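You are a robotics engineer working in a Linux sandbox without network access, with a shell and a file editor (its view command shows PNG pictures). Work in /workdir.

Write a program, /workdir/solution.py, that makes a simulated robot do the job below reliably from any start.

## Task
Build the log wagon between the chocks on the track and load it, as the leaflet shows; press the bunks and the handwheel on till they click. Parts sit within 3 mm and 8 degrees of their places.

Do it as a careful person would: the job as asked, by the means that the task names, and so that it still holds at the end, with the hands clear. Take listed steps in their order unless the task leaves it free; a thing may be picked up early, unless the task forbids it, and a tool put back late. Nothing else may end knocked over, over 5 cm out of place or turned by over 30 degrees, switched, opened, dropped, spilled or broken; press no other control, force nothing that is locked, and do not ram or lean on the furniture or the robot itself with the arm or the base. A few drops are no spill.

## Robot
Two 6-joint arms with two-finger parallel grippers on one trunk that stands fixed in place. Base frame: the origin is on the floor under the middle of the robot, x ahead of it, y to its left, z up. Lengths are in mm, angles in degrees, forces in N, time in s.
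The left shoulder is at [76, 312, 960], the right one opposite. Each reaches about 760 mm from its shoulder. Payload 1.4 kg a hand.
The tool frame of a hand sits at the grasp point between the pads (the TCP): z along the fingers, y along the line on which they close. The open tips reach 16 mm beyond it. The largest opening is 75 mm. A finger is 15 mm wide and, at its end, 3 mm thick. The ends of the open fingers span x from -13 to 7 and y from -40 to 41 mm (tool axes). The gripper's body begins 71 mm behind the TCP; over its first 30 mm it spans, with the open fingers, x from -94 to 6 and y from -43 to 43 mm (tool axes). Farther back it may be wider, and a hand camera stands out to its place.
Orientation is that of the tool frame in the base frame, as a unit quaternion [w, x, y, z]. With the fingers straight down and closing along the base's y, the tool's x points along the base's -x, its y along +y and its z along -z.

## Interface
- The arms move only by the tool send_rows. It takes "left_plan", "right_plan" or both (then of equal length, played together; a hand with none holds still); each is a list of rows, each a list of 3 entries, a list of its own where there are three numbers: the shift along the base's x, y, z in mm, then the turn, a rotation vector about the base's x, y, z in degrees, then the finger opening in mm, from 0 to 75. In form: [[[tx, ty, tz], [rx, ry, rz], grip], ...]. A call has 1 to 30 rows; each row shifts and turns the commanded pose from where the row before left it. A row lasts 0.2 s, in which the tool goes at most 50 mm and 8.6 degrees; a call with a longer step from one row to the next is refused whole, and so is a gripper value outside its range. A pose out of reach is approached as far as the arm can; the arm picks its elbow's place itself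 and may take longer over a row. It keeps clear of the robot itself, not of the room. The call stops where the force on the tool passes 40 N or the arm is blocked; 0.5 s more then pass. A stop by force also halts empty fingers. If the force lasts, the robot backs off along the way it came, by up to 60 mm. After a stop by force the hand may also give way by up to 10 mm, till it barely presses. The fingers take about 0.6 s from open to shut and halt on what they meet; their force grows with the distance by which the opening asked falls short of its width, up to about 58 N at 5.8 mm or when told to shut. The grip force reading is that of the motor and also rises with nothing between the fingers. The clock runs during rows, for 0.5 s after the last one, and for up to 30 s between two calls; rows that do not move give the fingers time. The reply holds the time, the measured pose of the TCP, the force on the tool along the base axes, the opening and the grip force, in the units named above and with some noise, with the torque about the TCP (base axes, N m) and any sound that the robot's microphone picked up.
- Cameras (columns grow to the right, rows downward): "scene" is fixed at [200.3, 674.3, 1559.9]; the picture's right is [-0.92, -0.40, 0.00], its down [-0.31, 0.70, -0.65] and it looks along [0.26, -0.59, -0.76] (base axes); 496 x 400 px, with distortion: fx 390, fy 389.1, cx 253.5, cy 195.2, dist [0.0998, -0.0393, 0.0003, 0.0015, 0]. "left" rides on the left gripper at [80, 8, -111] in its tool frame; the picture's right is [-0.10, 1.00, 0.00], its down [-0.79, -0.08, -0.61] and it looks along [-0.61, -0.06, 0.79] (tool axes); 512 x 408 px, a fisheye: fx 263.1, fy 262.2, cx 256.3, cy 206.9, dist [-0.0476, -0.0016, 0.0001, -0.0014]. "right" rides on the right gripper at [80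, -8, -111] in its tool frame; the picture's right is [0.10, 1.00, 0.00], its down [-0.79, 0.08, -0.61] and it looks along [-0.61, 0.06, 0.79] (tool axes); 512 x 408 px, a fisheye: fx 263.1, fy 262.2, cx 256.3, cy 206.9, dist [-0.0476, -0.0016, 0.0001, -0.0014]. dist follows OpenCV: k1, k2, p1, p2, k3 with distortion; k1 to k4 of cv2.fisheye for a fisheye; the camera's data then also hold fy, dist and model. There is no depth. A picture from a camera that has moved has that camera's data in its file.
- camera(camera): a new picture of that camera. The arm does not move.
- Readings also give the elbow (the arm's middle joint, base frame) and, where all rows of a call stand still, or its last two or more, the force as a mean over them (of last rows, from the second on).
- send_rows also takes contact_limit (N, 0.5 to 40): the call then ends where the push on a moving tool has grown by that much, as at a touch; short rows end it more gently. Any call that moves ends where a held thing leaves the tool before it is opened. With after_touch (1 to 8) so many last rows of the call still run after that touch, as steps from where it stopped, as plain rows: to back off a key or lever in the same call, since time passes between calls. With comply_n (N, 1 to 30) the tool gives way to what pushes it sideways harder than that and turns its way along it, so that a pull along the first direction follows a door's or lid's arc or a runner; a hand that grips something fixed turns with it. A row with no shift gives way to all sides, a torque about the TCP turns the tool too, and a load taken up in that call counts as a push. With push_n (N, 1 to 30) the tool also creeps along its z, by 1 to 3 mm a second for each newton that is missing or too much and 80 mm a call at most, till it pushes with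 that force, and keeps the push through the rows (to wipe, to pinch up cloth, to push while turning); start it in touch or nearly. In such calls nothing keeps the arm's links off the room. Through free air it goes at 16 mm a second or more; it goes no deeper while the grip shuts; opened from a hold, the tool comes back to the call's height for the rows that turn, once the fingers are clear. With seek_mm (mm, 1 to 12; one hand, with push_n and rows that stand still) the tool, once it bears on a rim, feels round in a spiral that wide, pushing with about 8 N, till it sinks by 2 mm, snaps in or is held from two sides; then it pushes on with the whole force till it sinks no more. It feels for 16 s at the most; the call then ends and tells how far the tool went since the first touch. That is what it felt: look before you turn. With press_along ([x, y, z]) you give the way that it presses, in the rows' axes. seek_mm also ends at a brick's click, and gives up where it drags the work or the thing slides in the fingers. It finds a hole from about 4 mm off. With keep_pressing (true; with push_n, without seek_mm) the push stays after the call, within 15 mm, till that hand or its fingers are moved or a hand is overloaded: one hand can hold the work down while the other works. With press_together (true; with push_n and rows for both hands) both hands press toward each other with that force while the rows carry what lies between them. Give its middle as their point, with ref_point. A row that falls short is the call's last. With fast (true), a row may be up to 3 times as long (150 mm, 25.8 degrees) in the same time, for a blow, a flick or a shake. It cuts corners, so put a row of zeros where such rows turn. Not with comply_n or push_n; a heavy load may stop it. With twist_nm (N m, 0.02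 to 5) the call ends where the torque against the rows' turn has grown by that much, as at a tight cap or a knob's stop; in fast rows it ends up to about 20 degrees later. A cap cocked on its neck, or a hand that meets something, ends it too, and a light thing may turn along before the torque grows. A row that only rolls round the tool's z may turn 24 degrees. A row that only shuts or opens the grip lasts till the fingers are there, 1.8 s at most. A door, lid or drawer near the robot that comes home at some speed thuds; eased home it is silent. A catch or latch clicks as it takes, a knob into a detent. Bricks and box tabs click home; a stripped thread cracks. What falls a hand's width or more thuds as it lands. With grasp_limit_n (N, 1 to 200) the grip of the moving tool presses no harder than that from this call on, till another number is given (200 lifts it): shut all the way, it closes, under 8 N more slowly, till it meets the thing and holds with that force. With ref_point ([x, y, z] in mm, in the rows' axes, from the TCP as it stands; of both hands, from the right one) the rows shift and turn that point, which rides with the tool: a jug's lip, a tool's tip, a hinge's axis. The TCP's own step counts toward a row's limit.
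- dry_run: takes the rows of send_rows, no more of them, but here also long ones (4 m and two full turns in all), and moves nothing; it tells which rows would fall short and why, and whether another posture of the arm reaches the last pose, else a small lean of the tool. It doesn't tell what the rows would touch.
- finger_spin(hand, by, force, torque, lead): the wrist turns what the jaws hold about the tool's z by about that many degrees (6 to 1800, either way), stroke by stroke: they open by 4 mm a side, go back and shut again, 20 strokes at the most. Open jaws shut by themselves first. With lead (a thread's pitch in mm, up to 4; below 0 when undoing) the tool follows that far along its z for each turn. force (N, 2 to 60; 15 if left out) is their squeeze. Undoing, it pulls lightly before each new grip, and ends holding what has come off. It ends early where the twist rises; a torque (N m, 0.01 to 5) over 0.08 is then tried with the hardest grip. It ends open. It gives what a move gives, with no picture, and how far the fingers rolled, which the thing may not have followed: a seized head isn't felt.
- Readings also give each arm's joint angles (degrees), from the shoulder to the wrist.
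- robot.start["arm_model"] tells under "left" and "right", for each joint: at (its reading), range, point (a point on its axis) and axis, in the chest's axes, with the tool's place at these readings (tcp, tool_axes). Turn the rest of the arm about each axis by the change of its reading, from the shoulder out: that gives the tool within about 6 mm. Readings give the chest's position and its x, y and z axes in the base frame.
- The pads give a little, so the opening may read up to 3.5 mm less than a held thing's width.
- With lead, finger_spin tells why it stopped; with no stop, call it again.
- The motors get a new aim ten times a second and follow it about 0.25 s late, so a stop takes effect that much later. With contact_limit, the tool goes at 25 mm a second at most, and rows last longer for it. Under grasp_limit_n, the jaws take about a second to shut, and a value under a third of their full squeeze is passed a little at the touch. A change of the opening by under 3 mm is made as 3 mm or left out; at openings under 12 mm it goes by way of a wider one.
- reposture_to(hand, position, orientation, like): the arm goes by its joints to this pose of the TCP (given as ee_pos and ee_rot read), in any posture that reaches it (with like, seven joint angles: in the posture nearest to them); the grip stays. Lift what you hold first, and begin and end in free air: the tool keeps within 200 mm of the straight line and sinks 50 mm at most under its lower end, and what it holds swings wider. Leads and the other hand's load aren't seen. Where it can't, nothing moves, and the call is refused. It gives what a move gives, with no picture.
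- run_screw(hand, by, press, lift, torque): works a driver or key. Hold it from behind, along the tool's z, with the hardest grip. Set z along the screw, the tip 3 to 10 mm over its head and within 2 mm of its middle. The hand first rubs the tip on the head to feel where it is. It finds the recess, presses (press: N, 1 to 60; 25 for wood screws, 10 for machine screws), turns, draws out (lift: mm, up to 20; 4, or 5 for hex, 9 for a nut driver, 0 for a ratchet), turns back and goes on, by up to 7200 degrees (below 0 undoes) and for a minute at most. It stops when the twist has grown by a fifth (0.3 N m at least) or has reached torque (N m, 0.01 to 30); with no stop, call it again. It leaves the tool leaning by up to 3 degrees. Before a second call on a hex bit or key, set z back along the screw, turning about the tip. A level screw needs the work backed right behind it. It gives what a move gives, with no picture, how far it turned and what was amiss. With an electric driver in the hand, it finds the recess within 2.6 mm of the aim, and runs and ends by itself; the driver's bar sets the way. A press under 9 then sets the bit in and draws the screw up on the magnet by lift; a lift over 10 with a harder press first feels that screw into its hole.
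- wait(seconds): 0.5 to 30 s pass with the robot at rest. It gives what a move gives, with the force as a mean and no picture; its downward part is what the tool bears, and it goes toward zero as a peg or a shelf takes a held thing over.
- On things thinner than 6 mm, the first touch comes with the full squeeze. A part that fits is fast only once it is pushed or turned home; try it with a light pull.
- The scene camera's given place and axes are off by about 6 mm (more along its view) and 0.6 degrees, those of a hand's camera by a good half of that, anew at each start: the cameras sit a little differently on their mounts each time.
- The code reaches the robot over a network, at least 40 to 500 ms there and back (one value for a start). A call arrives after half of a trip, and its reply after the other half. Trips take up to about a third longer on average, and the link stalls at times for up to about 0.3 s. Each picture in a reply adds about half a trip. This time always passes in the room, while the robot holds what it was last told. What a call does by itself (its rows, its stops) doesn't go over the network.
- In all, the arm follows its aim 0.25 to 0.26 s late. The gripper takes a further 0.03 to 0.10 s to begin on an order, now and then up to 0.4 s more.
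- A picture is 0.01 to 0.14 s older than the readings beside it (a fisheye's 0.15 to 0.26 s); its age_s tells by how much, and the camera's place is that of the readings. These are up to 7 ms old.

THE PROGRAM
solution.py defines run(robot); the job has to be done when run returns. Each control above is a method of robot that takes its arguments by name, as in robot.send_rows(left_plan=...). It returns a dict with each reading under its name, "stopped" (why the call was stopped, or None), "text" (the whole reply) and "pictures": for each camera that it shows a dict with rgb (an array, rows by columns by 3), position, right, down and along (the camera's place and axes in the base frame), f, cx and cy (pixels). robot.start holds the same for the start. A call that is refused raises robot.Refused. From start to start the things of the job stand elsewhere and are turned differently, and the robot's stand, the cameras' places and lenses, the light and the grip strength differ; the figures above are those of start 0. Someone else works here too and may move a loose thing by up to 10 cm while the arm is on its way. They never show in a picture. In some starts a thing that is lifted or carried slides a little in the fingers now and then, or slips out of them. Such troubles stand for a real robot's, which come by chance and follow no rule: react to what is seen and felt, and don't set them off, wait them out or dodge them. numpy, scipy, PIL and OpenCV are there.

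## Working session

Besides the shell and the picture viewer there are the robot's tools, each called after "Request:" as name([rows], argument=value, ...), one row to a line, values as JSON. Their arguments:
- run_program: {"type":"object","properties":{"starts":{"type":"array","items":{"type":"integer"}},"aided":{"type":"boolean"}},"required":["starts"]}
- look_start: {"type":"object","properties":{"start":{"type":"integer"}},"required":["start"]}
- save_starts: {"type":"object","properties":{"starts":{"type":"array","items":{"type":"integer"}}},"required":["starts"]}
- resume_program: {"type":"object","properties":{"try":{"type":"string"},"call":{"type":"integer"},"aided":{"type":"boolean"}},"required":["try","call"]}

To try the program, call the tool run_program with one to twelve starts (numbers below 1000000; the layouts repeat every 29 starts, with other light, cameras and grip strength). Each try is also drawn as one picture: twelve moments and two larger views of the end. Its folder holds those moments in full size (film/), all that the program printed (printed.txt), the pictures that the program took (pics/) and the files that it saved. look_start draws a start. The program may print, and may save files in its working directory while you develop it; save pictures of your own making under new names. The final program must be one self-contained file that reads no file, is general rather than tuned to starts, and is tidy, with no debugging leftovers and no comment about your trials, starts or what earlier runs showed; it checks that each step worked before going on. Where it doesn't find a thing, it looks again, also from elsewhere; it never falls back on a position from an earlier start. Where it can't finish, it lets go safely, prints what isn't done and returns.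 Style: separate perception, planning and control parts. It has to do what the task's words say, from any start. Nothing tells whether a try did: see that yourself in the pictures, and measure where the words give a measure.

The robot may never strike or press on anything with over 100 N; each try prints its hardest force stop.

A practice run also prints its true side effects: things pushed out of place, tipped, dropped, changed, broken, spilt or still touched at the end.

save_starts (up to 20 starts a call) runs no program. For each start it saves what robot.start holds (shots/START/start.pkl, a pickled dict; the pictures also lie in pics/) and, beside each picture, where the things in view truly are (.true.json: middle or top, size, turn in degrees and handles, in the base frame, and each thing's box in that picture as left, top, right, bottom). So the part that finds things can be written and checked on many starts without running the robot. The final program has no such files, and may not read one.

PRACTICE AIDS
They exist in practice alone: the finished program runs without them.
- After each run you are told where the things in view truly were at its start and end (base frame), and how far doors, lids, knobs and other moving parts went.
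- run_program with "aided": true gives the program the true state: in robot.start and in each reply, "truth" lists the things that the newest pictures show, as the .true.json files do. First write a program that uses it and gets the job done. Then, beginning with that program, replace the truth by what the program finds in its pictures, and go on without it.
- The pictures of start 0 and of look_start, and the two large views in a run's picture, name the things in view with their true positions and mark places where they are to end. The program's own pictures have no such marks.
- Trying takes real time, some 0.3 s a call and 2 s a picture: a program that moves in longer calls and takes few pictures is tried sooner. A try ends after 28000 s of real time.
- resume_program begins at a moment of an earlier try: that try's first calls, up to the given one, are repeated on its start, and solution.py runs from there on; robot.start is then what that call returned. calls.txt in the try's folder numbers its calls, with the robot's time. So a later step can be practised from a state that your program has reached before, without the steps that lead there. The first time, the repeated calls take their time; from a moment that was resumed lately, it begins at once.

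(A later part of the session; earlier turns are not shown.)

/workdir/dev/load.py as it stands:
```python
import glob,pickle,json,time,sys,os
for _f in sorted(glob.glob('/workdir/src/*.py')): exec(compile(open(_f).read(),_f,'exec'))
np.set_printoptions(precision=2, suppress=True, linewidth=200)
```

```bash
cd /workdir; cat src/50_hand.py src/60_worker.py src/62_place.py
```

```text
# ======================================================================================================
# Control: driving one arm
# ======================================================================================================

class Trouble(Exception):
    """A step did not work."""


class Link:
    """The robot, with its latest readings."""

    def __init__(self, robot):
        self.robot, self.reading = robot, robot.start

    def call(self, name, **arguments):
        try:
            reply = getattr(self.robot, name)(**arguments)
        except self.robot.Refused as refusal:
            raise Trouble(f"{name} was refused: {refusal}") from refusal
        if "left_ee_pos" in reply:
            self.reading = reply
        return reply


class Hand:
    """Moves an arm to true poses.

    A joint follows its motor with some play, and the motor trails its aim by its friction, so each joint
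    is led by both. The aims are kept with a slow offset in them; a quicker one fades as the arm moves."""

    PLAY = np.array([0.15, 0.055, 0.0, 0.0, 0.11, 0.06])
    TRAIL = np.array([0.08, 0.28, 0.13, 0.58, 0.6, 0.58])

    def __init__(self, link, side):
        self.link, self.side = link, side
        self.arm = Arm(link.reading, side)
        self.kinematics, self.calibration = self.arm.kinematics, self.arm.calibration
        self.aim, self.wander, self.last_joints = self.motors, np.zeros(6), self.motors
        self.asked_opening = min(self.opening, 75.0)
        self.held, self.carrier = None, None
        picture = link.reading["pictures"][side]
        self.lens, self.mount_known = Lens(picture), False
        self.nominal_mount = self.calibration.mount = inverse(self.read) @ View(picture, self.lens, self.opening).pose

    @property
    def motors(self):
        return self.kinematics.solve(read_pose(self.link.reading, self.side))

    @property
    def joints(self):
        motors = self.motors
        self.last_joints = np.clip(self.last_joints, motors - self.PLAY, motors + self.PLAY)
        return self.last_joints

    @property
    def read(self):
        return self.kinematics.forward(self.joints)

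    @property
    def tool(self):
        return self.calibration.tool(self.read)

    pose = tool

    @property
    def solids(self):
        return self.arm.solids(self.posture, self.opening)

    @property
    def load(self):
        return None if self.held is None else apply(self.held.own, self.held.kind.shape.skin)

    @property
    def posture(self):
        return self.arm.solve(self.tool)

    @property
    def opening(self):
        return self.link.reading[self.side + "_opening"]

    @property
    def force(self):
        return np.array(self.link.reading[self.side + "_wrist_force"])

    def joints_for(self, tool):
        return self.kinematics.solve(self.calibration.reading_for(tool))

    def rows(self, aims):
        """Rows that take the commanded pose through these joint angles."""
        poses = self.kinematics.forward(np.array([self.aim, *aims]))
        steps = [difference(b, a) for a, b in zip(poses, poses[1:])]
        return [[step[:3].tolist(), np.degrees(step[3:]).tolist(), self.asked_opening] for step in steps]

    def send(self, rows, **options):
        return self.link.call("send_rows", **{self.side + "_plan": rows}, **options)

    def still(self, count=1):
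        return [[[0.0] * 3, [0.0] * 3, self.asked_opening]] * count

    def forget_aim(self):
        self.aim, self.wander = self.motors, np.zeros(6)

    def follow(self, path, learn=True, **options):
        """Leads the joints through a list of angles; tells whether nothing stopped them."""
        path, before, first_motors, slack = np.array(path), self.joints, self.motors, self.PLAY + self.TRAIL
        lead, aims = np.clip(self.aim + self.wander - before, -slack, slack), []
        for q, step in zip(path, np.diff(path, axis=0, prepend=before[None])):
            share = np.clip(np.abs(step) / (0.3 * slack), 0, 1)
            lead = share * np.sign(step) * slack + (1 - share) * lead
            aims.append(q + lead)
        points = self.kinematics.forward(np.array([self.aim + self.wander, *aims]))[:, :3, 3]
        length = np.linalg.norm(np.diff(points, axis=0), axis=1).sum()
        self.wander = self.wander * np.exp(-length / 9)
        low, high = self.kinematics.limits.T
        low = np.maximum(low + 0.5, [-999, -999, self.kinematics.straight + 3, -999, -999, -999])
        aims = np.clip(aims - self.wander, low, high - 0.5)
        for first in range(0, len(aims), 29):
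            batch = aims[first:first + 29]
            reply = self.send(self.rows(batch) + self.still(first + 29 >= len(aims) and not options), **options)
            if reply["stopped"] or "out of reach" in reply["text"]:
                self.forget_aim()
                return False
            self.aim = batch[-1]
        for q in path:
            self.last_joints = np.where(np.abs(q - path[-1]) > 1.5 * slack, q, self.last_joints)
        if learn:
            self._learn_aim(first_motors, lead, length)
        return True

    def _learn_aim(self, before, lead, length):
        """A motor that has moved tells where its aim lies; one that stuck, that it lies near."""
        now, believed = self.motors, self.aim + self.wander
        slid = (np.abs(now - before) > 0.04) & ((length < 30) | (np.abs(lead) > 0.8 * self.TRAIL))
        way = np.sign(now - before if length < 30 else lead)
        surprise = np.where(slid, now + way * self.TRAIL, np.clip(believed, now - self.TRAIL, now + self.TRAIL)) - believed
        size = gap(self.kinematics.forward(believed + surprise), self.kinematics.forward(believed))[0]
        lasting = max(np.interp(length, (20, 150), (0.15, 0.6)), np.interp(size, (2, 6), (0.15, 0.8)))
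        self.aim = self.aim + lasting * surprise
        self.wander = self.wander + (1 - lasting) * np.array([0.6, 0.3, 0.6, 0.1, 0, 0]) * surprise

    def swing(self, route):
        """Goes through true postures by the joints."""
        q = self.posture
        error = self.joints - q
        final = self.joints_for(self.arm.forward(route[-1])) - route[-1]
        path = []
        for goal in route:
            count = int(np.abs(goal - q).max() / 6) + 1
            while np.abs(goal - q).max() > 0.01:
                leg = np.linspace(q, goal, count + 1)
                poses = self.kinematics.forward(leg)
                if (np.array([gap(a, b) for a, b in zip(poses, poses[1:])]) < (32, 6.2)).all():
                    path += list(leg[1:])
                    break
                count += 1 + count // 5
            q = goal
        if len(path) > 1:
            path.insert(-1, 0.7 * path[-1] + 0.3 * path[-2])
        return not path or self.follow(np.array(path) + np.linspace(error, final, len(path) + 1)[1:])

    def line(self, tool, step=12.0, learn=True, **options):
        """Goes straight to a true pose."""
        first, last = self.read, self.calibration.reading_for(tool)
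        length, angle = gap(last, first)
        count = int(max(length / step, angle / 4)) + 1
        poses = [nudged(first, difference(last, first) * (k + 1) / count) for k in range(count)]
        return self.follow(self.kinematics.solve(np.array(poses)), learn, **options)

    def shift(self, step, rows=1):
        """Shifts the commanded pose, with no lead."""
        reply = self.send([[(np.array(step) / rows).tolist(), [0.0] * 3, self.asked_opening]] * rows + self.still())
        self.aim = self.kinematics.solve(shifted(self.kinematics.forward(self.aim), step))
        if reply["stopped"]:
            self.forget_aim()

    def steer(self, aside):
        """A small step of the command that takes a point of the tool towards a level shift."""
        out = (self.tool[:3, 3] - self.arm.base) * [1, 1, 0]
        sweep = np.radians(np.cross(self.kinematics.axes[0], out))
        swing = aside @ unit(sweep)
        idle = np.sign(swing) * self.PLAY[0] - (self.motors - self.joints)[0]
        return 0.45 * aside / max(np.linalg.norm(aside) / 2.5, 1) + 0.6 * idle * sweep * (abs(swing) > 0.35)

    def glide(self, point, goal, pace=1.0, push=4.0):
        """Comes down steadily until a point of the tool is at the goal's height, steering it to the goal.

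        Gives the height left, if the hand is held up though it is led lower by push."""
        led = height = (apply(self.tool, point) - goal)[2]
        while height > 0.3 and height - led < push:
            step = min(pace, height + 0.3)
            self.shift(self.steer((goal - apply(self.tool, point)) * [1, 1, 0]) - step * EZ)
            height = (apply(self.tool, point) - goal)[2]
            led = min(led - step + 0.08, height)
        return height

    def set_opening(self, opening, force=None):
        self.asked_opening = float(np.clip(opening, 0, 75))
        self.send(self.still(2), **({"grasp_limit_n": force} if force else {}))
        return self.opening
# ======================================================================================================
# Control: looking and moving with both arms
# ======================================================================================================

class Lost(Trouble):
    """A thing is not where it was."""

    def __init__(self, thing):
        super().__init__(f"the {thing.kind.name} is not where it was")
        self.thing = thing


class Worker:
    """Both hands, in the scene that they see."""

    def __init__(self, robot):
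        self.link, self.scene = Link(robot), Scene()
        self.left, self.right = self.hands = [Hand(self.link, side) for side in ("left", "right")]

    def other(self, hand):
        return self.right if hand is self.left else self.left

    def obstacles(self, hand, *but):
        return self.scene.room + self.scene.solids(hand.held, *but) + self.other(hand).solids

    def snap(self, hand):
        """A new picture, taken at rest and placed by the mat's grid."""
        for _ in range(3):
            view = View(self.link.call("camera", camera=hand.side)["pictures"][hand.side], hand.lens, hand.opening)
            if gap(view.pose, hand.kinematics.forward(hand.motors) @ hand.nominal_mount)[0] < 2:
                break
            self.link.call("wait", seconds=0.5)
        view.read, view.screens = hand.read, self.other(hand).solids
        if not hand.mount_known:
            mount = measure_mount([view], hand.nominal_mount)
            if mount is not None:
                hand.calibration.mount, hand.mount_known = mount, True
        view.mount = hand.calibration.mount
        self.scene.origin = register(view, *hand.calibration.expect(view.read), self.scene.origin)
        self.scene.views.append(view)
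        return view

    def look(self, hands, spreads=None):
        """Takes a picture with each hand and fits the given things anew. Gives those that didn't show."""
        views = {hand: self.snap(hand) for hand in hands}
        shots = list(views.values())
        for hand, view in views.items():
            if hand.held:
                hand.held.carrier, hand.held.own = view, inverse(view.mount) @ hand.held.own
        if min(view.share for view in shots) < 0.8 or not spreads:
            self.scene.adjust({}, shots)
        priors, missing = {}, []
        for thing, spread in (spreads or {}).items():
            axes = thing.carrier.tool[:3, :3] if thing.carrier in shots else np.eye(3)
            fit = self.scene.follow(thing, shots, spread, axes)
            if fit.support > LOOKS[thing.kind].least - 0.1:
                thing.pose, priors[thing] = fit.pose, spread_prior(spread, axes)
            else:
                missing.append(thing)
        self.fits = self.scene.adjust(priors, shots) if priors else {}
        for hand, view in views.items():
            hand.calibration.learn(view.read, view.pose, view.covariance)
            if hand.held:
                hand.held.carrier, hand.held.own = hand, view.mount @ hand.held.own
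        return missing

    def see(self, hands, spreads):
        """As look, but each of the things has to show."""
        for thing in self.look(hands, spreads):
            raise Lost(thing)

    def go(self, hand, posture):
        route = plan_path(hand.arm, hand.posture, posture, hand.opening, self.obstacles(hand), hand.load)
        if route is None:
            raise Trouble(f"no free way for the {hand.side} arm")
        if not hand.swing(route):
            raise Trouble(f"the {hand.side} arm was stopped on its way")

    def park(self, hand):
        if np.abs(hand.posture - PARKED).max() > 6:
            self.go(hand, PARKED)

    def face(self, hand, target, distance, elevation, azimuths=(0,), extra=Solids(), **sight):
        """Brings the hand's camera to see a point; tells whether it could."""
        obstacles = self.obstacles(hand) + extra
        posture = plan_view(hand.arm, np.array(target, float), hand.opening, obstacles, distance, elevation, azimuths, **sight)
        if posture is not None:
            self.go(hand, posture)
        return posture is not None

    def take(self, hand, thing, hold, force=200):
        """Grasps a thing and lifts it clear."""
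        grip = inverse(thing.pose) @ hold.tool

        def tool_at(height):
            tool = thing.pose @ grip
            return shifted(tool, way_out(tool) * height)

        hand.set_opening(hold.opening)
        self.go(hand, hand.arm.solve(tool_at(HOVER)))
        self.see([hand], {thing: RESTING})
        hand.line(tool_at(16), 4)
        hand.line(tool_at(5), 3)
        self.see([hand], {thing: RESTING})
        hand.glide(PAD, apply(tool_at(0), PAD), 1.5)
        opening = hand.set_opening(0, force)
        if not -4.5 < opening - hold.grip.width < 2.5:
            raise Trouble(f"the fingers shut to {opening:.0f} mm on the {thing.kind.name}")
        thing.mount_on(hand)
        thing.own[1, 3] -= apply(thing.own, apply(grip, PAD))[1]
        hand.held = thing
        hand.line(shifted(hand.tool, (thing.kind.depth + 16) * EZ), learn=False)
        self.see([hand], {thing: IN_HAND})
class Builder(Worker):
    """Puts parts in their places."""

    def watch(self, hand, point, tool):
        """Brings the other hand's camera to where it sees the point while this hand works there."""
        helper = self.other(hand)
        working = union(hand.arm.solids(hand.arm.solve(shifted(tool, height * EZ)), hand.opening + 16) for height in (0, 40))
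        own_sight = unit(point - apply(tool, hand.arm.mount[:3, 3]))
        return self.face(helper, point, 190, 35, range(-60, 61, 20), working, screens=working, across=own_sight)

    def align(self, hand, carrier, place, height, eyes, tolerance, tries=4):
        """Brings the held part down to a height over its place, by what the cameras see. Gives the error left."""
        part = hand.held
        watched = {part: IN_HAND} | ({} if carrier.kind in LANDMARKS else {carrier: SEATED})

        def over(lift):
            return carrier.pose @ pose((height + lift) * EZ) @ place

        for attempt in range(tries):
            self.see(eyes, watched) if attempt == 0 else hand.line(over(16) @ inverse(part.own), 4)
            hand.line(over(6) @ inverse(part.own), 2.5)
            self.see(eyes, watched)
            hand.glide(part.own[:3, 3], over(0)[:3, 3])
            error = np.linalg.norm((part.pose - over(0))[:2, 3]), gap(part.pose, over(0))[1]
            if error[0] < tolerance and error[1] < 1.5:
                break
        return error

    def let_go(self, hand, opening, carrier):
        part = hand.held
        part.mount_on(carrier)
        hand.held = None
        hand.set_opening(opening, 200)
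        hand.line(shifted(hand.tool, way_out(hand.tool) * HOVER), learn=False)
```

```bash
cd /workdir; cat src/00_head.py src/20_parts.py src/24_scene.py src/42_grasps.py
```

```text
"""Builds the log wagon on the chocked track and loads it, as the leaflet shows.

Perception registers each hand picture to the grid of the cutting mat and fits models of the parts to it.
Planning chooses grasps that the arms can reach at both the pick and the place, clear of everything else.
Control drives the soft arms by their readings and checks each step. Lengths in mm, angles in degrees.
"""
import collections
import copy
import itertools

import cv2
import numpy as np
from scipy import linalg, ndimage
from scipy.spatial.transform import Rotation

# ======================================================================================================
# Geometry
# ======================================================================================================

EX, EY, EZ = np.eye(3)
SIDES = (-1, 1)


def unit(v):
    v = np.asarray(v, float)
    return v / (np.linalg.norm(v, axis=-1, keepdims=True) + 1e-12)


def turn(rotvec_rad):
    return cv2.Rodrigues(np.asarray(rotvec_rad, float))[0]


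def turns(axis, radians):
    """Rotation matrices about one unit axis, for an array of angles."""
    cross = np.cross(np.eye(3), axis)
    angle = np.asarray(radians, float)[..., None, None]
    return np.eye(3) + np.sin(angle) * cross + (1 - np.cos(angle)) * (cross @ cross)


def about(axis, degrees):
    return turn(unit(axis) * np.radians(degrees))


def rotvec(rot):
    return Rotation.from_matrix(rot).as_rotvec()


def pose(position=(0, 0, 0), rot=None):
    t = np.eye(4)
    t[:3, 3] = position
    if rot is not None:
        t[:3, :3] = rot
    return t


def flat_pose(x, y, z, yaw=0.0):
    return pose((x, y, z), about(EZ, yaw))


def spun(axis, degrees):
    return pose(rot=about(axis, degrees))


def inverse(t):
    return pose(-t[:3, :3].T @ t[:3, 3], t[:3, :3].T)


def apply(t, points):
    return np.asarray(points, float) @ t[:3, :3].T + t[:3, 3]


def shifted(t, shift):
    return pose(t[:3, 3] + shift, t[:3, :3])


def nudged(t, step):
    """The pose shifted by step[:3] and turned about its own origin by the rotation vector step[3:] (rad)."""
    return pose(t[:3, 3] + step[:3], turn(step[3:]) @ t[:3, :3])


def difference(a, b):
    """The step that nudges pose b into pose a."""
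    return np.r_[a[:3, 3] - b[:3, 3], rotvec(a[:3, :3] @ b[:3, :3].T)]


def gap(a, b):
    """Distance (mm) and angle (degrees) between two poses."""
    step = difference(a, b)
    return np.linalg.norm(step[:3]), np.degrees(np.linalg.norm(step[3:]))


def yaw_of(t):
    return np.degrees(np.arctan2(t[1, 0], t[0, 0]))


def wrapped(value, period=360.0):
    return (value + period / 2) % period - period / 2


# ======================================================================================================
# The kit: shapes of the things, and their places on the wagon
# ======================================================================================================

BOARD_Z = 8.0
AXLE_X = 52.0
AXLE_Z = 42.0
SEAT_Z = 9.5
DECK_Z = 41.0
STAFF = (98.0, -26.0)


def both_ways(half):
    return -half, half


def track_shape():
    parts = [box(both_ways(140), both_ways(55), (0, 10.5))]
    parts += [box(28.1 * (k - 4.5) + np.array([-6, 6]), both_ways(46), (9, 14)) for k in range(10)]
    for side in SIDES:
        rail = 24 * side + np.array([-1.4, 1.4])
        parts.append(box(both_ways(140), rail, (13, 26)))
        parts += [box(a * AXLE_X + b * np.array([14.3, 19]), rail, (25, 32)) for a in SIDES for b in SIDES]
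    return Shape(union(parts), 5.0)


def frame_shape():
    parts = [box(both_ways(93), both_ways(7), (29.5, DECK_Z)), cylinder((*STAFF, 40), (*STAFF, 71), 2.5)]
    for s in SIDES:
        parts += [box(both_ways(93), (30 * s, 38 * s), (29.5, DECK_Z)), box((92 * s, 104 * s), both_ways(38), (23, DECK_Z)),
                  box((43 * s, 61 * s), both_ways(31), (29.5, DECK_Z)), box((48 * s, 56 * s), both_ways(12), (40, 49)),
                  box((100 * s, 124 * s), both_ways(10), (20, 23.01)), box((110.3 * s, 117.7 * s), both_ways(3.7), (22, 29))]
        for r in SIDES:
            parts.append(box((41 * s, 63 * s), (30 * r, 37 * r), (SEAT_Z + 3, 30)))
            parts += [box(AXLE_X * s + k * np.array([3.5, 11]), (30 * r, 37 * r), (0, 14)) for k in SIDES]
    return Shape(union(parts), 3.5)


def wheelset_shape():
    parts = [cylinder((0, -38, 0), (0, 38, 0), 3)]
    for s in SIDES:
        parts += [cylinder((0, a * s, 0), (0, b * s, 0), r) for a, b, r in ((20.3, 21.2, 18), (21, 27.6, 16))]
    return Shape(union(parts), 3.0, rings=[((0, 27.9 * s, 0), 13.2, s * EY) for s in SIDES])


def coupler_shape():
    return Shape(union([box((-19.6, -2.6), both_ways(8.8), (0, 9.9)), box((-4, 8), both_ways(3.9), (1, 8.3)),
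                        box((7.2, 12.5), both_ways(7.6), (1, 11.8)), box((12, 19.8), (2.5, 7.6), (1, 11.8)),
                        box((16.7, 19.8), (-2.6, 3.5), (1, 11.8))]), 1.8)


def handwheel_shape():
    hub = cylinder((0, 0, 0), (0, 0, 12.5), 4.4)
    return Shape(hub + cylinder((0, 0, 10), (0, 0, 11.5), 12.8), 2.0, rings=[((0, 0, 11.5), 10.2, EZ)])


def bunk_shape():
    holes = [((0, 35 * s, 14), 3.15, EZ) for s in SIDES]
    return Shape(box(both_ways(9), both_ways(44), (0, 14)), 3.0, rings=holes)


def stake_shape():
    return Shape(cylinder((0, 0, 9), (0, 0, 60), 3.6) + cylinder((0, 0, 0), (0, 0, 10), 2.8), 2.0)


def log_shape():
    return Shape(cylinder((-75, 0, 0), (75, 0, 0), 15), 4.0)


def frame_board_shape():
    return Shape(box(both_ways(90), both_ways(145), (0, BOARD_Z)) + box((39.6, 57.5), (-138, 5), (7, 20)), 6.0)


def log_board_shape():
    return Shape(box(both_ways(110), both_ways(145), (0, BOARD_Z)), 6.0)


def leaflet_shape():
    lean = pose((-97, 0, 0), about(EY, 27.5))
    return Shape(box((0, 150), both_ways(210), (0, 297)).at(lean), 9.0, box((0, 0.8), both_ways(210), (0, 297)).at(lean))


PAD = np.array([0.5, 0.0, 10.5])
Grip = collections.namedtuple("Grip", "pose width cost fitting")


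def grips(width, closing, down, points, leans, both_hands=False, fitting=True, cost=0.0):
    """Ways to hold a part, with the middle of the pads at each point, the first being the best.

    A lean turns the hand about the line on which it closes, its camera going down. Only a fitting grip
    serves to put the part in its place."""
    found = []
    for sign, (rank, point), lean in itertools.product(SIDES if both_hands else (1,), enumerate(points), leans):
        y = sign * np.array(closing, float)
        rot = np.array([np.cross(y, down), y, down]).T @ about(EY, -lean)
        found.append(Grip(pose(point - rot @ PAD, rot), width, cost + 0.25 * rank + ((lean - 10) / 28) ** 2, fitting))
    return found


def turnings(axis, step, flip=None):
    spins = [spun(axis, angle) for angle in range(0, 360, step)]
    return spins if flip is None else spins + [spun(flip, 180) @ spin for spin in spins]


class Kind:
    """A kind of part: its shape, the turns that leave it the same, how to hold it, and how deep it goes in."""

    def __init__(self, name, shape, symmetries=(np.eye(4),), ways=(), depth=0.0, centre=(0, 0, 0)):
        self.name, self.shape, self.depth, self.centre = name, shape, depth, np.array(centre, float)
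        self.symmetries, self.grips = np.array(symmetries), list(ways)


LEANS = (*range(-40, 40, 10), *range(35, 66, 5))
TRACK = Kind("track", track_shape(), turnings(EZ, 180))
LEAFLET = Kind("leaflet", leaflet_shape(), centre=(-90, 0, 15))
FRAME_BOARD = Kind("frame board", frame_board_shape())
LOG_BOARD = Kind("log board", log_board_shape(), turnings(EZ, 180))
WHEELSET = Kind("wheelset", wheelset_shape(), turnings(EY, 10, EZ),
                grips(6, EX, -EZ, [(0, y, 0) for y in (0, 4, -4, 8, -8)], range(0, 56, 5)), 8)
FRAME = Kind("frame", frame_shape(), ways=grips(14, EY, -EZ, [(x, 0, 35) for x in (0, 14, -14)], LEANS, True),
             depth=14, centre=(0, 0, 35.5))
COUPLER = Kind("coupler", coupler_shape(), depth=6, centre=(0, 0, 6),
               ways=grips(17.6, EY, -EZ, [(x, 0, z) for z in (7.3, 8.5, 9.7) for x in (-9, -6)], LEANS, True)
               + grips(39.4, EX, -EZ, [(0, 2.5, z) for z in (7.5, 9.7)], LEANS, True, fitting=False, cost=1.0))
BUNK = Kind("bunk", bunk_shape(), turnings(EZ, 180),
            grips(18, EX, -EZ, [(0, y, z) for y in (0, 12, -12) for z in (8.5, 10.5)], LEANS), 8, (0, 0, 7))
HANDWHEEL = Kind("handwheel", handwheel_shape(), turnings(EZ, 10),
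                 grips(26, EY, -EZ, [(0, 0, 9.5), (0, 0, 11)], LEANS), 9, (0, 0, 6.5))
STAKE = Kind("stake", stake_shape(), turnings(EZ, 10), grips(7.8, EY, -EZ, [(0, 0, 46), (0, 0, 53)], LEANS), 9, (0, 0, 30))
LOG = Kind("log", log_shape(), turnings(EX, 10, EZ),
           grips(30, EY, -EZ, [(x, 0, z) for x in (0, 14, -14) for z in (0.5, 2.5)], range(-30, 51, 10)), 10)


class Thing:
    """A thing in the room. One that sits on another goes along with it."""

    def __init__(self, kind, t, carrier=None):
        self.kind, self.carrier, self.done = kind, carrier, False
        self.pose = t

    @property
    def pose(self):
        return self.own if self.carrier is None else self.carrier.pose @ self.own

    @pose.setter
    def pose(self, t):
        self.own = t if self.carrier is None else inverse(self.carrier.pose) @ t

    @property
    def centre(self):
        return apply(self.pose, self.kind.centre)

    @property
    def solids(self):
        return self.kind.shape.body.at(self.pose)

    def mount_on(self, carrier):
        t = self.pose
        self.carrier = carrier
        self.pose = t
# ======================================================================================================
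# Perception: what is known of the room
# ======================================================================================================

LANDMARKS = (TRACK, FRAME_BOARD, LOG_BOARD, LEAFLET)
FIXED = (0.15, 0.15, 0.15, 0.05, 0.05, 0.05)
RESTING = (3, 3, 0.7, 1.5, 1.5, 6)
SEATED = (1.0, 1.0, 0.5, 0.5, 0.5, 1.0)
IN_HAND = (2, 0.5, 2, 1.5, 5, 1.5)


class Scene:
    """The things, the latest views of them, and the parts of the room that the arms keep out of."""

    def __init__(self):
        self.things, self.views, self.origin = [], collections.deque(maxlen=20), None
        self.room = box((150, 1500), (-900, 900), (600, 850)) + box((570, 1500), (-300, 330), (600, 1050))

    def of(self, *kinds):
        return [thing for thing in self.things if thing.kind in kinds]

    def solids(self, *but):
        return union(thing.solids for thing in self.things if thing not in but)

    def screens(self, thing):
        return self.solids(thing).near(thing.centre, 240)

    def adjust(self, priors, views):
        """Fits the things and the views together, with the help of the landmarks that the views show."""
        landmarks = [thing for thing in self.of(*LANDMARKS)
                     if min(thing.solids.distance(np.array([view.pose[:3, 3] for view in views]))) < 260]
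        priors = {thing: spread_prior(FIXED) for thing in landmarks} | priors
        return adjust(priors, views, {thing: self.screens(thing) for thing in priors}) if priors else {}

    def follow(self, thing, views, spread, axes):
        """The best fit of a thing near where it was, starting from there and from round about."""
        prior, screens, first = spread_prior(spread, axes), self.screens(thing), thing.pose
        loose = np.array(spread) * [1, 1, 1, *[np.pi / 180] * 3] * (np.array(spread) >= [2, 2, 2, 4, 4, 4])
        steps = [np.zeros(6)] + [np.kron(np.eye(2), axes) @ (size * step) for step in np.diag(loose) if step.any()
                                 for size in (-2.5, -1, 1, 2.5)]
        fits = [fit_shape(thing.kind.shape, nudged(first, step), views, prior, (5, 4, 3, 2), screens) for step in steps]

        def merit(fit):
            return fit.support - 0.002 * difference(fit.pose, first) @ prior @ difference(fit.pose, first)

        fits = sorted(fits, key=merit)[-2:]
        return max((fit_shape(thing.kind.shape, fit.pose, views, prior, (3, 2, 1.5), screens) for fit in fits), key=merit)
# ======================================================================================================
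# Planning: grasps
# ======================================================================================================

HOVER = 28.0
Site = collections.namedtuple("Site", "pose obstacles gap")
Hold = collections.namedtuple("Hold", "cost grip tool opening")
Transfer = collections.namedtuple("Transfer", "cost arm take put")


def way_out(tool):
    """The way in which open fingers leave a part: as nearly upward as their pads allow."""
    return unit(EZ - tool[:3, 1] * tool[2, 1])


def stretch_cost(arm, tools):
    """What it costs to have the tool at each pose and a little above it; infinite out of reach."""
    low, high = (arm.solve(pose(height * EZ) @ tools) for height in (0, 18))
    spare = np.minimum(arm.spare(low), arm.spare(high))
    inward = np.maximum(low[:, 0] - 45, 0)
    return np.where((spare > -2) & (inward < 22), (np.maximum(16 - spare, 0) / 9) ** 2 + (inward / 12) ** 2, np.inf)


class Holds:
    """All ways for one arm to hold a part at a site; their room is worked out only when it is asked for."""

    def __init__(self, arm, kind, site, ways):
        self.arm, self.kind, self.site, self.ways = arm, kind, site, ways
        self.tools = site.pose @ kind.symmetries @ np.array([grip.pose for grip in ways])[:, None]
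        self.costs = np.full(self.tools.shape[:2], np.inf)
        upright = self.tools[..., 2, 2] < -0.3
        roll = np.degrees(np.arcsin(np.abs(self.tools[upright][:, 2, 1])))
        self.costs[upright] = stretch_cost(arm, self.tools[upright]) + (roll / 22) ** 2
        self.obstacles = site.obstacles + kind.shape.body.at(site.pose)
        self.known = {}

    def best(self, k):
        """The best hold with the k-th grip, or None."""
        if k not in self.known:
            self.known[k] = self._search(k)
        return self.known[k]

    def _search(self, k):
        order = np.argsort(self.costs[k])[:16]
        order = order[np.isfinite(self.costs[k, order])]
        grip, found = self.ways[k], None
        if not len(order):
            return None
        for play in (self.site.gap, 3.5) if self.site.gap > 3.5 else (self.site.gap,):
            opening, tools = max(min(grip.width + 2 * play, 75), 12.5), self.tools[k, order]
            rooms = self.arm.clearance(self.arm.solve(tools), opening, self.obstacles)
            costs = self.costs[k, order] + (np.maximum(2.5 - rooms, 0) / 2) ** 2 + 0.3 * (self.site.gap - play)
            for j in np.argsort(costs):
                if rooms[j] < 0 or found is not None and costs[j] > found.cost:
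                    continue
                way = [shifted(tools[j], way_out(tools[j]) * height) for height in (7, 15, HOVER)]
                if self.arm.clearance(self.arm.solve(np.array(way)), opening, self.obstacles).min() >= 0:
                    found = Hold(costs[j], grip, tools[j], opening)
        return found


def plan_transfer(arms, kind, source, target, fitting=True, limit=np.inf):
    """The best way to take a part at one site and put it down at another, or None."""
    ways = [grip for grip in kind.grips if grip.fitting or not fitting]
    options = []
    for arm in arms:
        takes, puts = Holds(arm, kind, source, ways), Holds(arm, kind, target, ways)
        least = takes.costs.min(1) + puts.costs.min(1) + [grip.cost for grip in ways]
        options += [(cost, k, takes, puts) for k, cost in enumerate(least) if cost < limit]
    best = None
    for least, k, takes, puts in sorted(options, key=lambda option: option[0]):
        if least >= limit:
            break
        if puts.best(k) and takes.best(k):
            cost = ways[k].cost + takes.best(k).cost + puts.best(k).cost
            if cost < limit:
                best, limit = Transfer(cost, takes.arm, takes.best(k), puts.best(k)), cost
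    return best
```

```bash
cd /workdir; cat dev/dbg.py dev/surv.py dev/ex9.py dev/data.py dev/ov.py
```

```text
# ---- development harness ----
import pickle, time, os, re, traceback
np.set_printoptions(precision=2, suppress=True, linewidth=200)
cv2.setNumThreads(1)
class DBG:
    n=0; f=None; truth={}; t0=time.process_time(); shot=0; robot=None
def say(*a):
    if DBG.f is None: DBG.f=open('log.txt','w')
    print('[%d %.0fs]'%(DBG.n,time.process_time()-DBG.t0),*a,file=DBG.f,flush=True)
_call=Link.call
def call(self,name,**a):
    DBG.n+=1
    r=_call(self,name,**a)
    if r.get('truth'): DBG.last_truth=r['truth']
    for t in r.get('truth',[]): DBG.truth[(t['name'],tuple(t['centre']))]=t
    txt=r['text']; extra=[l for l in txt.split('\n') if not re.match(r'(time_s|left_|right_|chest|$)',l)]
    if name!='camera' and (r.get('stopped') or len(extra)>DBG.__dict__.get('quiet',1)): say('   >>',name,{k:v for k,v in a.items() if 'plan' not in k},r.get('stopped'),' / '.join(extra)[:400])
    return r
Link.call=call
def dd(a,b):
    d=difference(a,b); d[3:]=np.degrees(d[3:]); return d
def overlay(v,things,scene,centre,name,half=80,sc=3):
    u=np.round(v.project(centre)).astype(int); u=np.clip(u,half-20,[511-half+20,407-half+20])
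    im=cv2.warpAffine(v.rgb[:,:,::-1],np.array([[-sc,0,sc*(u[0]+half)],[0,-sc,sc*(u[1]+half)]],float),(2*half*sc,2*half*sc),flags=cv2.INTER_CUBIC)
    im=(255*(im/255.)**0.7).astype(np.uint8)
    for t,col in zip(things,[(0,0,255),(255,255,0),(0,255,255),(255,0,255)]*3):
        for q in (u+half-visible_lines(t.kind.shape,t.pose,v,scene.screens(t))[1])*sc: cv2.circle(im,tuple(np.round(q*16).astype(int)),14,col,-1,cv2.LINE_AA,4)
    cv2.putText(im,name,(5,18),0,0.55,(0,255,255),2); os.makedirs('o',exist_ok=True); cv2.imwrite('o/'+name+'.jpg',im,[1,88])
_look=Worker.look
def look(self,hands,spreads=None):
    before={t:t.pose for t in spreads or {}}; own={t:t.own for t in before}; tools=[h.tool for h in hands]
    missing=_look(self,hands,spreads); views=list(self.scene.views)[-len(hands):]
    for k,(h,v,t) in enumerate(zip(hands,views,tools)):
        name='%03d'%(DBG.n-len(hands)+1+k)
        say('  look',name,h.side,'share %.2f'%v.share,'innov',dd(h.tool,t),'doubt %.2f'%v.doubt(h.tool[:3,3]))
        if spreads: overlay(v,list(spreads),self.scene,list(spreads)[0].centre,name)
        if DBG.__dict__.get('keep',True):
            os.makedirs('w',exist_ok=True)
            pickle.dump(dict(rgb=v.rgb,side=h.side,pose=v.pose,cov=v.covariance,share=v.share,mount=v.mount,opening=v.fingers.opening,screens=(v.screens.poses,v.screens.halves,v.screens.round),things=[(t.kind.name,t.pose,t is h.held) for t in self.scene.things]),open('w/'+name+'.pkl','wb'))
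    for t in before:
        f=self.fits.get(t)
        say('     ',t.kind.name,'MISSING' if t in missing else ' '.join('%.2f/%d'%e for e in f.each),'own moved',dd(t.own,own[t]),'at',t.pose[:3,3])
    return missing
Worker.look=look
class _P(pickle.Pickler):
    def persistent_id(s,o):
        if isinstance(o,Kind): return ('kind',o.name)
        if isinstance(o,type) and globals().get(o.__name__) is o: return ('class',o.__name__)
        if o is DBG.robot: return ('robot','')
class _U(pickle.Unpickler):
    def persistent_load(s,p):
        if p[0]=='kind': return [k for k in globals().values() if isinstance(k,Kind) and k.name==p[1]][0]
        return globals()[p[1]] if p[0]=='class' else DBG.robot
def checkpoint(w,name):
    views=w.scene.views; w.scene.views=collections.deque(maxlen=views.maxlen); reading=w.link.reading; w.link.reading={k:v for k,v in reading.items() if k!='pictures'}
    with open('cp_%s.pkl'%name,'wb') as f: _P(f).dump((w,DBG.n,DBG.truth))
    w.scene.views=views; w.link.reading=reading; say('== checkpoint',name,'call',DBG.n)
def restore(robot,path):
    DBG.robot=robot; w,DBG.n,DBG.truth=_U(open(path,'rb')).load(); return w
def save_lens(robot):
    if 'left' in robot.start.get('pictures',{}): pickle.dump(robot.start['pictures'],open('lens.pkl','wb'))
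NAMES={'wheelset':WHEELSET,'wagon frame':FRAME,'knuckle coupler':COUPLER,'stake':STAKE,'log':LOG,'log bunk':BUNK,'brake handwheel':HANDWHEEL,'chocked track':TRACK,'wagon frame board':FRAME_BOARD,'wheel and log board':LOG_BOARD}
_restore=restore
def restore(robot,path):
    w=_restore(robot,path)
    for h in w.hands:
        if not hasattr(h,'wander'): h.wander=np.zeros(6); h.last_joints=h.motors
    return w
def survey(w):
    L,R=w.hands; S=w.scene
    for hand,spots in((L,[(390,200,0,5),(400,90,-15,10),(430,330,10,25)]),(R,[(390,-130,10,5),(400,-20,20,10),(420,-260,0,20)])):
        if hand is R:
            k=Calibration.ORIGIN; R.calibration.state[k]=L.calibration.state[k]; R.calibration.covariance[k,k]=L.calibration.covariance[k,k]+np.eye(3)
        for x,y,yaw,lean in spots:
            w.go(hand,hand.arm.solve(pose((x,y,900),about(EZ,yaw)@about(EY,-lean)@DOWN))); w.look([hand])
        w.park(hand)
    def add(kind,low,high,n):
        F=find(kind,list(S.views),low,high,n,S.solids()); S.things+=[Thing(kind,f.pose) for f in F]; say(kind.name,[(f.pose[:3,3],round(f.support,2)) for f in F])
    add(TRACK,(350,-100,742),(680,250,742),1); xt,yt=S.things[0].pose[:2,3]
    add(LEAFLET,(xt+190,yt-200,742),(xt+290,yt+80,742),1)
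    S.room=box((150,1500),(-900,900),(600,830))
    for hand,spots in((L,[(-110,260,70,0),(-110,260,55,-50),(10,260,70,0),(170,260,60,0),(0,0,65,0)]),(R,[(-150,-190,70,0),(-150,-310,70,0),(-150,-250,55,55),(-150,-250,55,-55),(30,-280,65,0)])):
        for dx,dy,el,az in spots:
            if w.face(hand,(xt+dx,yt+dy,750.),250,el,(az,)): w.look([hand])
        w.park(hand)
    add(FRAME_BOARD,(xt-130,yt+190,742),(xt+20,yt+350,742),1); add(LOG_BOARD,(xt-110,yt-350,742),(xt+50,yt-200,742),1)
    add(FRAME,(xt-160,yt+180,742),(xt+60,yt+430,752),1); add(LOG,(xt-150,yt-400,742),(xt+200,yt-150,752),3)
    add(STAKE,(xt-240,yt+140,742),(xt+60,yt+330,755),4)
    add(COUPLER,(xt-240,yt+130,742),(xt+290,yt+430,752),2); add(HANDWHEEL,(xt-240,yt+130,742),(xt+290,yt+430,752),1)
    add(BUNK,(xt-240,yt-490,742),(xt+60,yt-90,754),2); add(WHEELSET,(xt-240,yt-490,742),(xt+60,yt-90,754),2)
    S.room=box((xt-240,1500),(-1200,1200),(600,742))
def replan(w,hand,goal,gap_=4):
    part=hand.held; ob=w.scene.room+w.scene.solids(part)
    return Holds(hand.arm,part.kind,Site(goal,ob,gap_),[Grip(inverse(part.own),hand.opening+1.5,0,True)]).best(0)
def fetch(w,th,carrier,place,hands,pick_gap=8,put_gap=4):
    S=w.scene; ob=S.room+S.solids(th)
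    tr=plan_transfer([h.arm for h in hands],th.kind,Site(th.pose,ob,pick_gap),Site(carrier.pose@place,ob,put_gap))
    hand=[h for h in hands if h.arm is tr.arm][0]; say('TRANSFER',th.kind.name,hand.side,'cost %.2f'%tr.cost,tr.take.tool[:3,2],tr.put.tool[:3,2])
    w.park(w.other(hand)); w.take(hand,th,tr.take); say('held',hand.opening)
    return hand,tr
def transfer(w,th,carrier,place,hands,insert,helper=True,pick_gap=8,put_gap=4):
    hand,tr=fetch(w,th,carrier,place,hands,pick_gap,put_gap)
    hold=replan(w,hand,carrier.pose@place,put_gap) or tr.put
    place=inverse(carrier.pose)@hold.tool@th.own
    w.go(hand,hand.arm.solve(shifted(hold.tool,(th.kind.depth+20)*EZ)))
    eyes=[hand]+([w.other(hand)] if helper and w.watch(hand,(carrier.pose@place)[:3,3],hold.tool) else [])
    say('align',w.align(hand,carrier,place,th.kind.depth+1,eyes,0.8))
    insert(w,hand,carrier,place,eyes)
    say('before release',dd(inverse(carrier.pose)@th.pose,place))
    w.let_go(hand,hold.opening,carrier); w.look(eyes,{th:RESTING}|({} if carrier.kind in LANDMARKS else {carrier:SEATED})); say('RESULT',th.kind.name,dd(th.own,place),th.own[:3,3])
def lower(w,hand,carrier,place,eyes):
    th=hand.held; say('   left',hand.glide(th.own[:3,3],(carrier.pose@place)[:3,3]-0.5*EZ,1.3),hand.force)
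    w.look(eyes,{th:IN_HAND}|({} if carrier.kind in LANDMARKS else {carrier:SEATED}))
exec(open('/workdir/dev/load.py').read())
def load_views(path):
    D=pickle.load(open(path,'rb')); V=[]; lens={}
    for i,d in enumerate(D['views']):
        if d['side'] not in lens: lens[d['side']]=Lens(d['picture'])
        v=View(d['picture'],lens[d['side']],d['opening']); v.pose,v.covariance,v.share,v.mount=d['pose'],d['cov'],d['share'],d['mount']; v.side=d['side']; v.tag=d['tag']; v.i=i; V.append(v)
    return D,V
def upright(v,scale=1.0,gamma=0.8,text=None,dots=()):
    im=v.rgb[:,:,::-1]; im=(255*(im/255.)**gamma).astype(np.uint8)
    im=cv2.resize(cv2.rotate(im,cv2.ROTATE_180),None,fx=scale,fy=scale,interpolation=cv2.INTER_AREA if scale<1 else cv2.INTER_CUBIC)
    for px,col in dots:
        for q in ([511,407]-px+.5)*scale-.5: cv2.circle(im,tuple(np.round(q*16).astype(int)),12,col,-1,cv2.LINE_AA,4)
    cv2.putText(im,str(v.i) if text is None else text,(5,18),0,0.6,(0,255,255),2); return im
def crop(v,centre,half=48,sc=4,gamma=0.7,dots=(),text=None):
    u=np.round(v.project(centre)).astype(int)
    im=cv2.warpAffine(v.rgb[:,:,::-1],np.array([[-sc,0,sc*(u[0]+half)],[0,-sc,sc*(u[1]+half)]],float),(2*half*sc,2*half*sc),flags=cv2.INTER_CUBIC)
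    im=(255*(im/255.)**gamma).astype(np.uint8)
    for px,col in dots:
        for q in (u+half-px)*sc: cv2.circle(im,tuple(np.round(q*16).astype(int)),14,col,-1,cv2.LINE_AA,4)
    cv2.putText(im,str(v.i) if text is None else text,(5,18),0,0.55,(0,255,255),2); return im
def sheet(ims,cols,name='/workdir/v/a.png'):
    ims=list(ims)
    while len(ims)%cols: ims.append(ims[0]*0)
    cv2.imwrite(name,np.vstack([np.hstack(ims[i:i+cols]) for i in range(0,len(ims),cols)]))
KINDS={'wheelset':WHEELSET,'wagon frame':FRAME,'knuckle coupler':COUPLER,'stake':STAKE,'log':LOG,'log bunk':BUNK,'brake handwheel':HANDWHEEL,'chocked track':TRACK,'wagon frame board':FRAME_BOARD,'wheel and log board':LOG_BOARD}
def offset(D): return np.r_[wrapped(D['origin']-[-8.5,-5],50),0]
def truth_things(D):
    out=[]
    for t in D['truth']:
        k=KINDS.get(t['name'])
        if k is None: continue
        h=k.shape.hull; c=(h.min(0)+h.max(0))/2; R=about(EZ,t['yaw'])
        out.append((k,pose(np.array(t['centre'])+offset(D)-R@c,R),t))
    return out
NK={k.name:k for k in list(globals().values()) if isinstance(k,Kind)}
_LENS={}
def wview(run,n,lensrun=None):
    d=pickle.load(open('%s/w/%03d.pkl'%(run,n),'rb')); lr=lensrun or run
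    if lr not in _LENS: P=pickle.load(open(lr+'/lens.pkl','rb')); _LENS[lr]={s:(P[s],Lens(P[s])) for s in('left','right')}
    p,lens=_LENS[lr][d['side']]; v=View(dict(p,rgb=d['rgb']),lens,d['opening'])
    v.pose,v.covariance,v.share,v.mount,v.side,v.i=d['pose'],d['cov'],d['share'],d['mount'],d['side'],n; v.screens=Solids(*d['screens'])
    v.things=[Thing(NK[k],t) for k,t,h in d['things']]; v.held=[t for t,(k,_,h) in zip(v.things,d['things']) if h]
    return v
import sys,glob,cv2,numpy as np
d=sys.argv[1]; names=sys.argv[2:]; fs=sorted(glob.glob(d+'/o/*.jpg'))
cols=4; scale=0.8
sel=[]
for n in names:
    if n.startswith('c'): cols=int(n[1:]); continue
    if n.startswith('s'): scale=float(n[1:]); continue
    a,b=(n.split('-')+[n])[:2]; sel+=[f for f in fs if int(a)<=int(f.split('/')[-1][:-4])<=int(b)]
ims=[cv2.resize(cv2.imread(f),None,fx=scale,fy=scale,interpolation=cv2.INTER_AREA) for f in (sel or fs)]
cols=min(cols,len(ims))
while len(ims)%cols: ims.append(ims[0]*0)
cv2.imwrite('/workdir/v/a.png',np.vstack([np.hstack(ims[i:i+cols]) for i in range(0,len(ims),cols)]))
```

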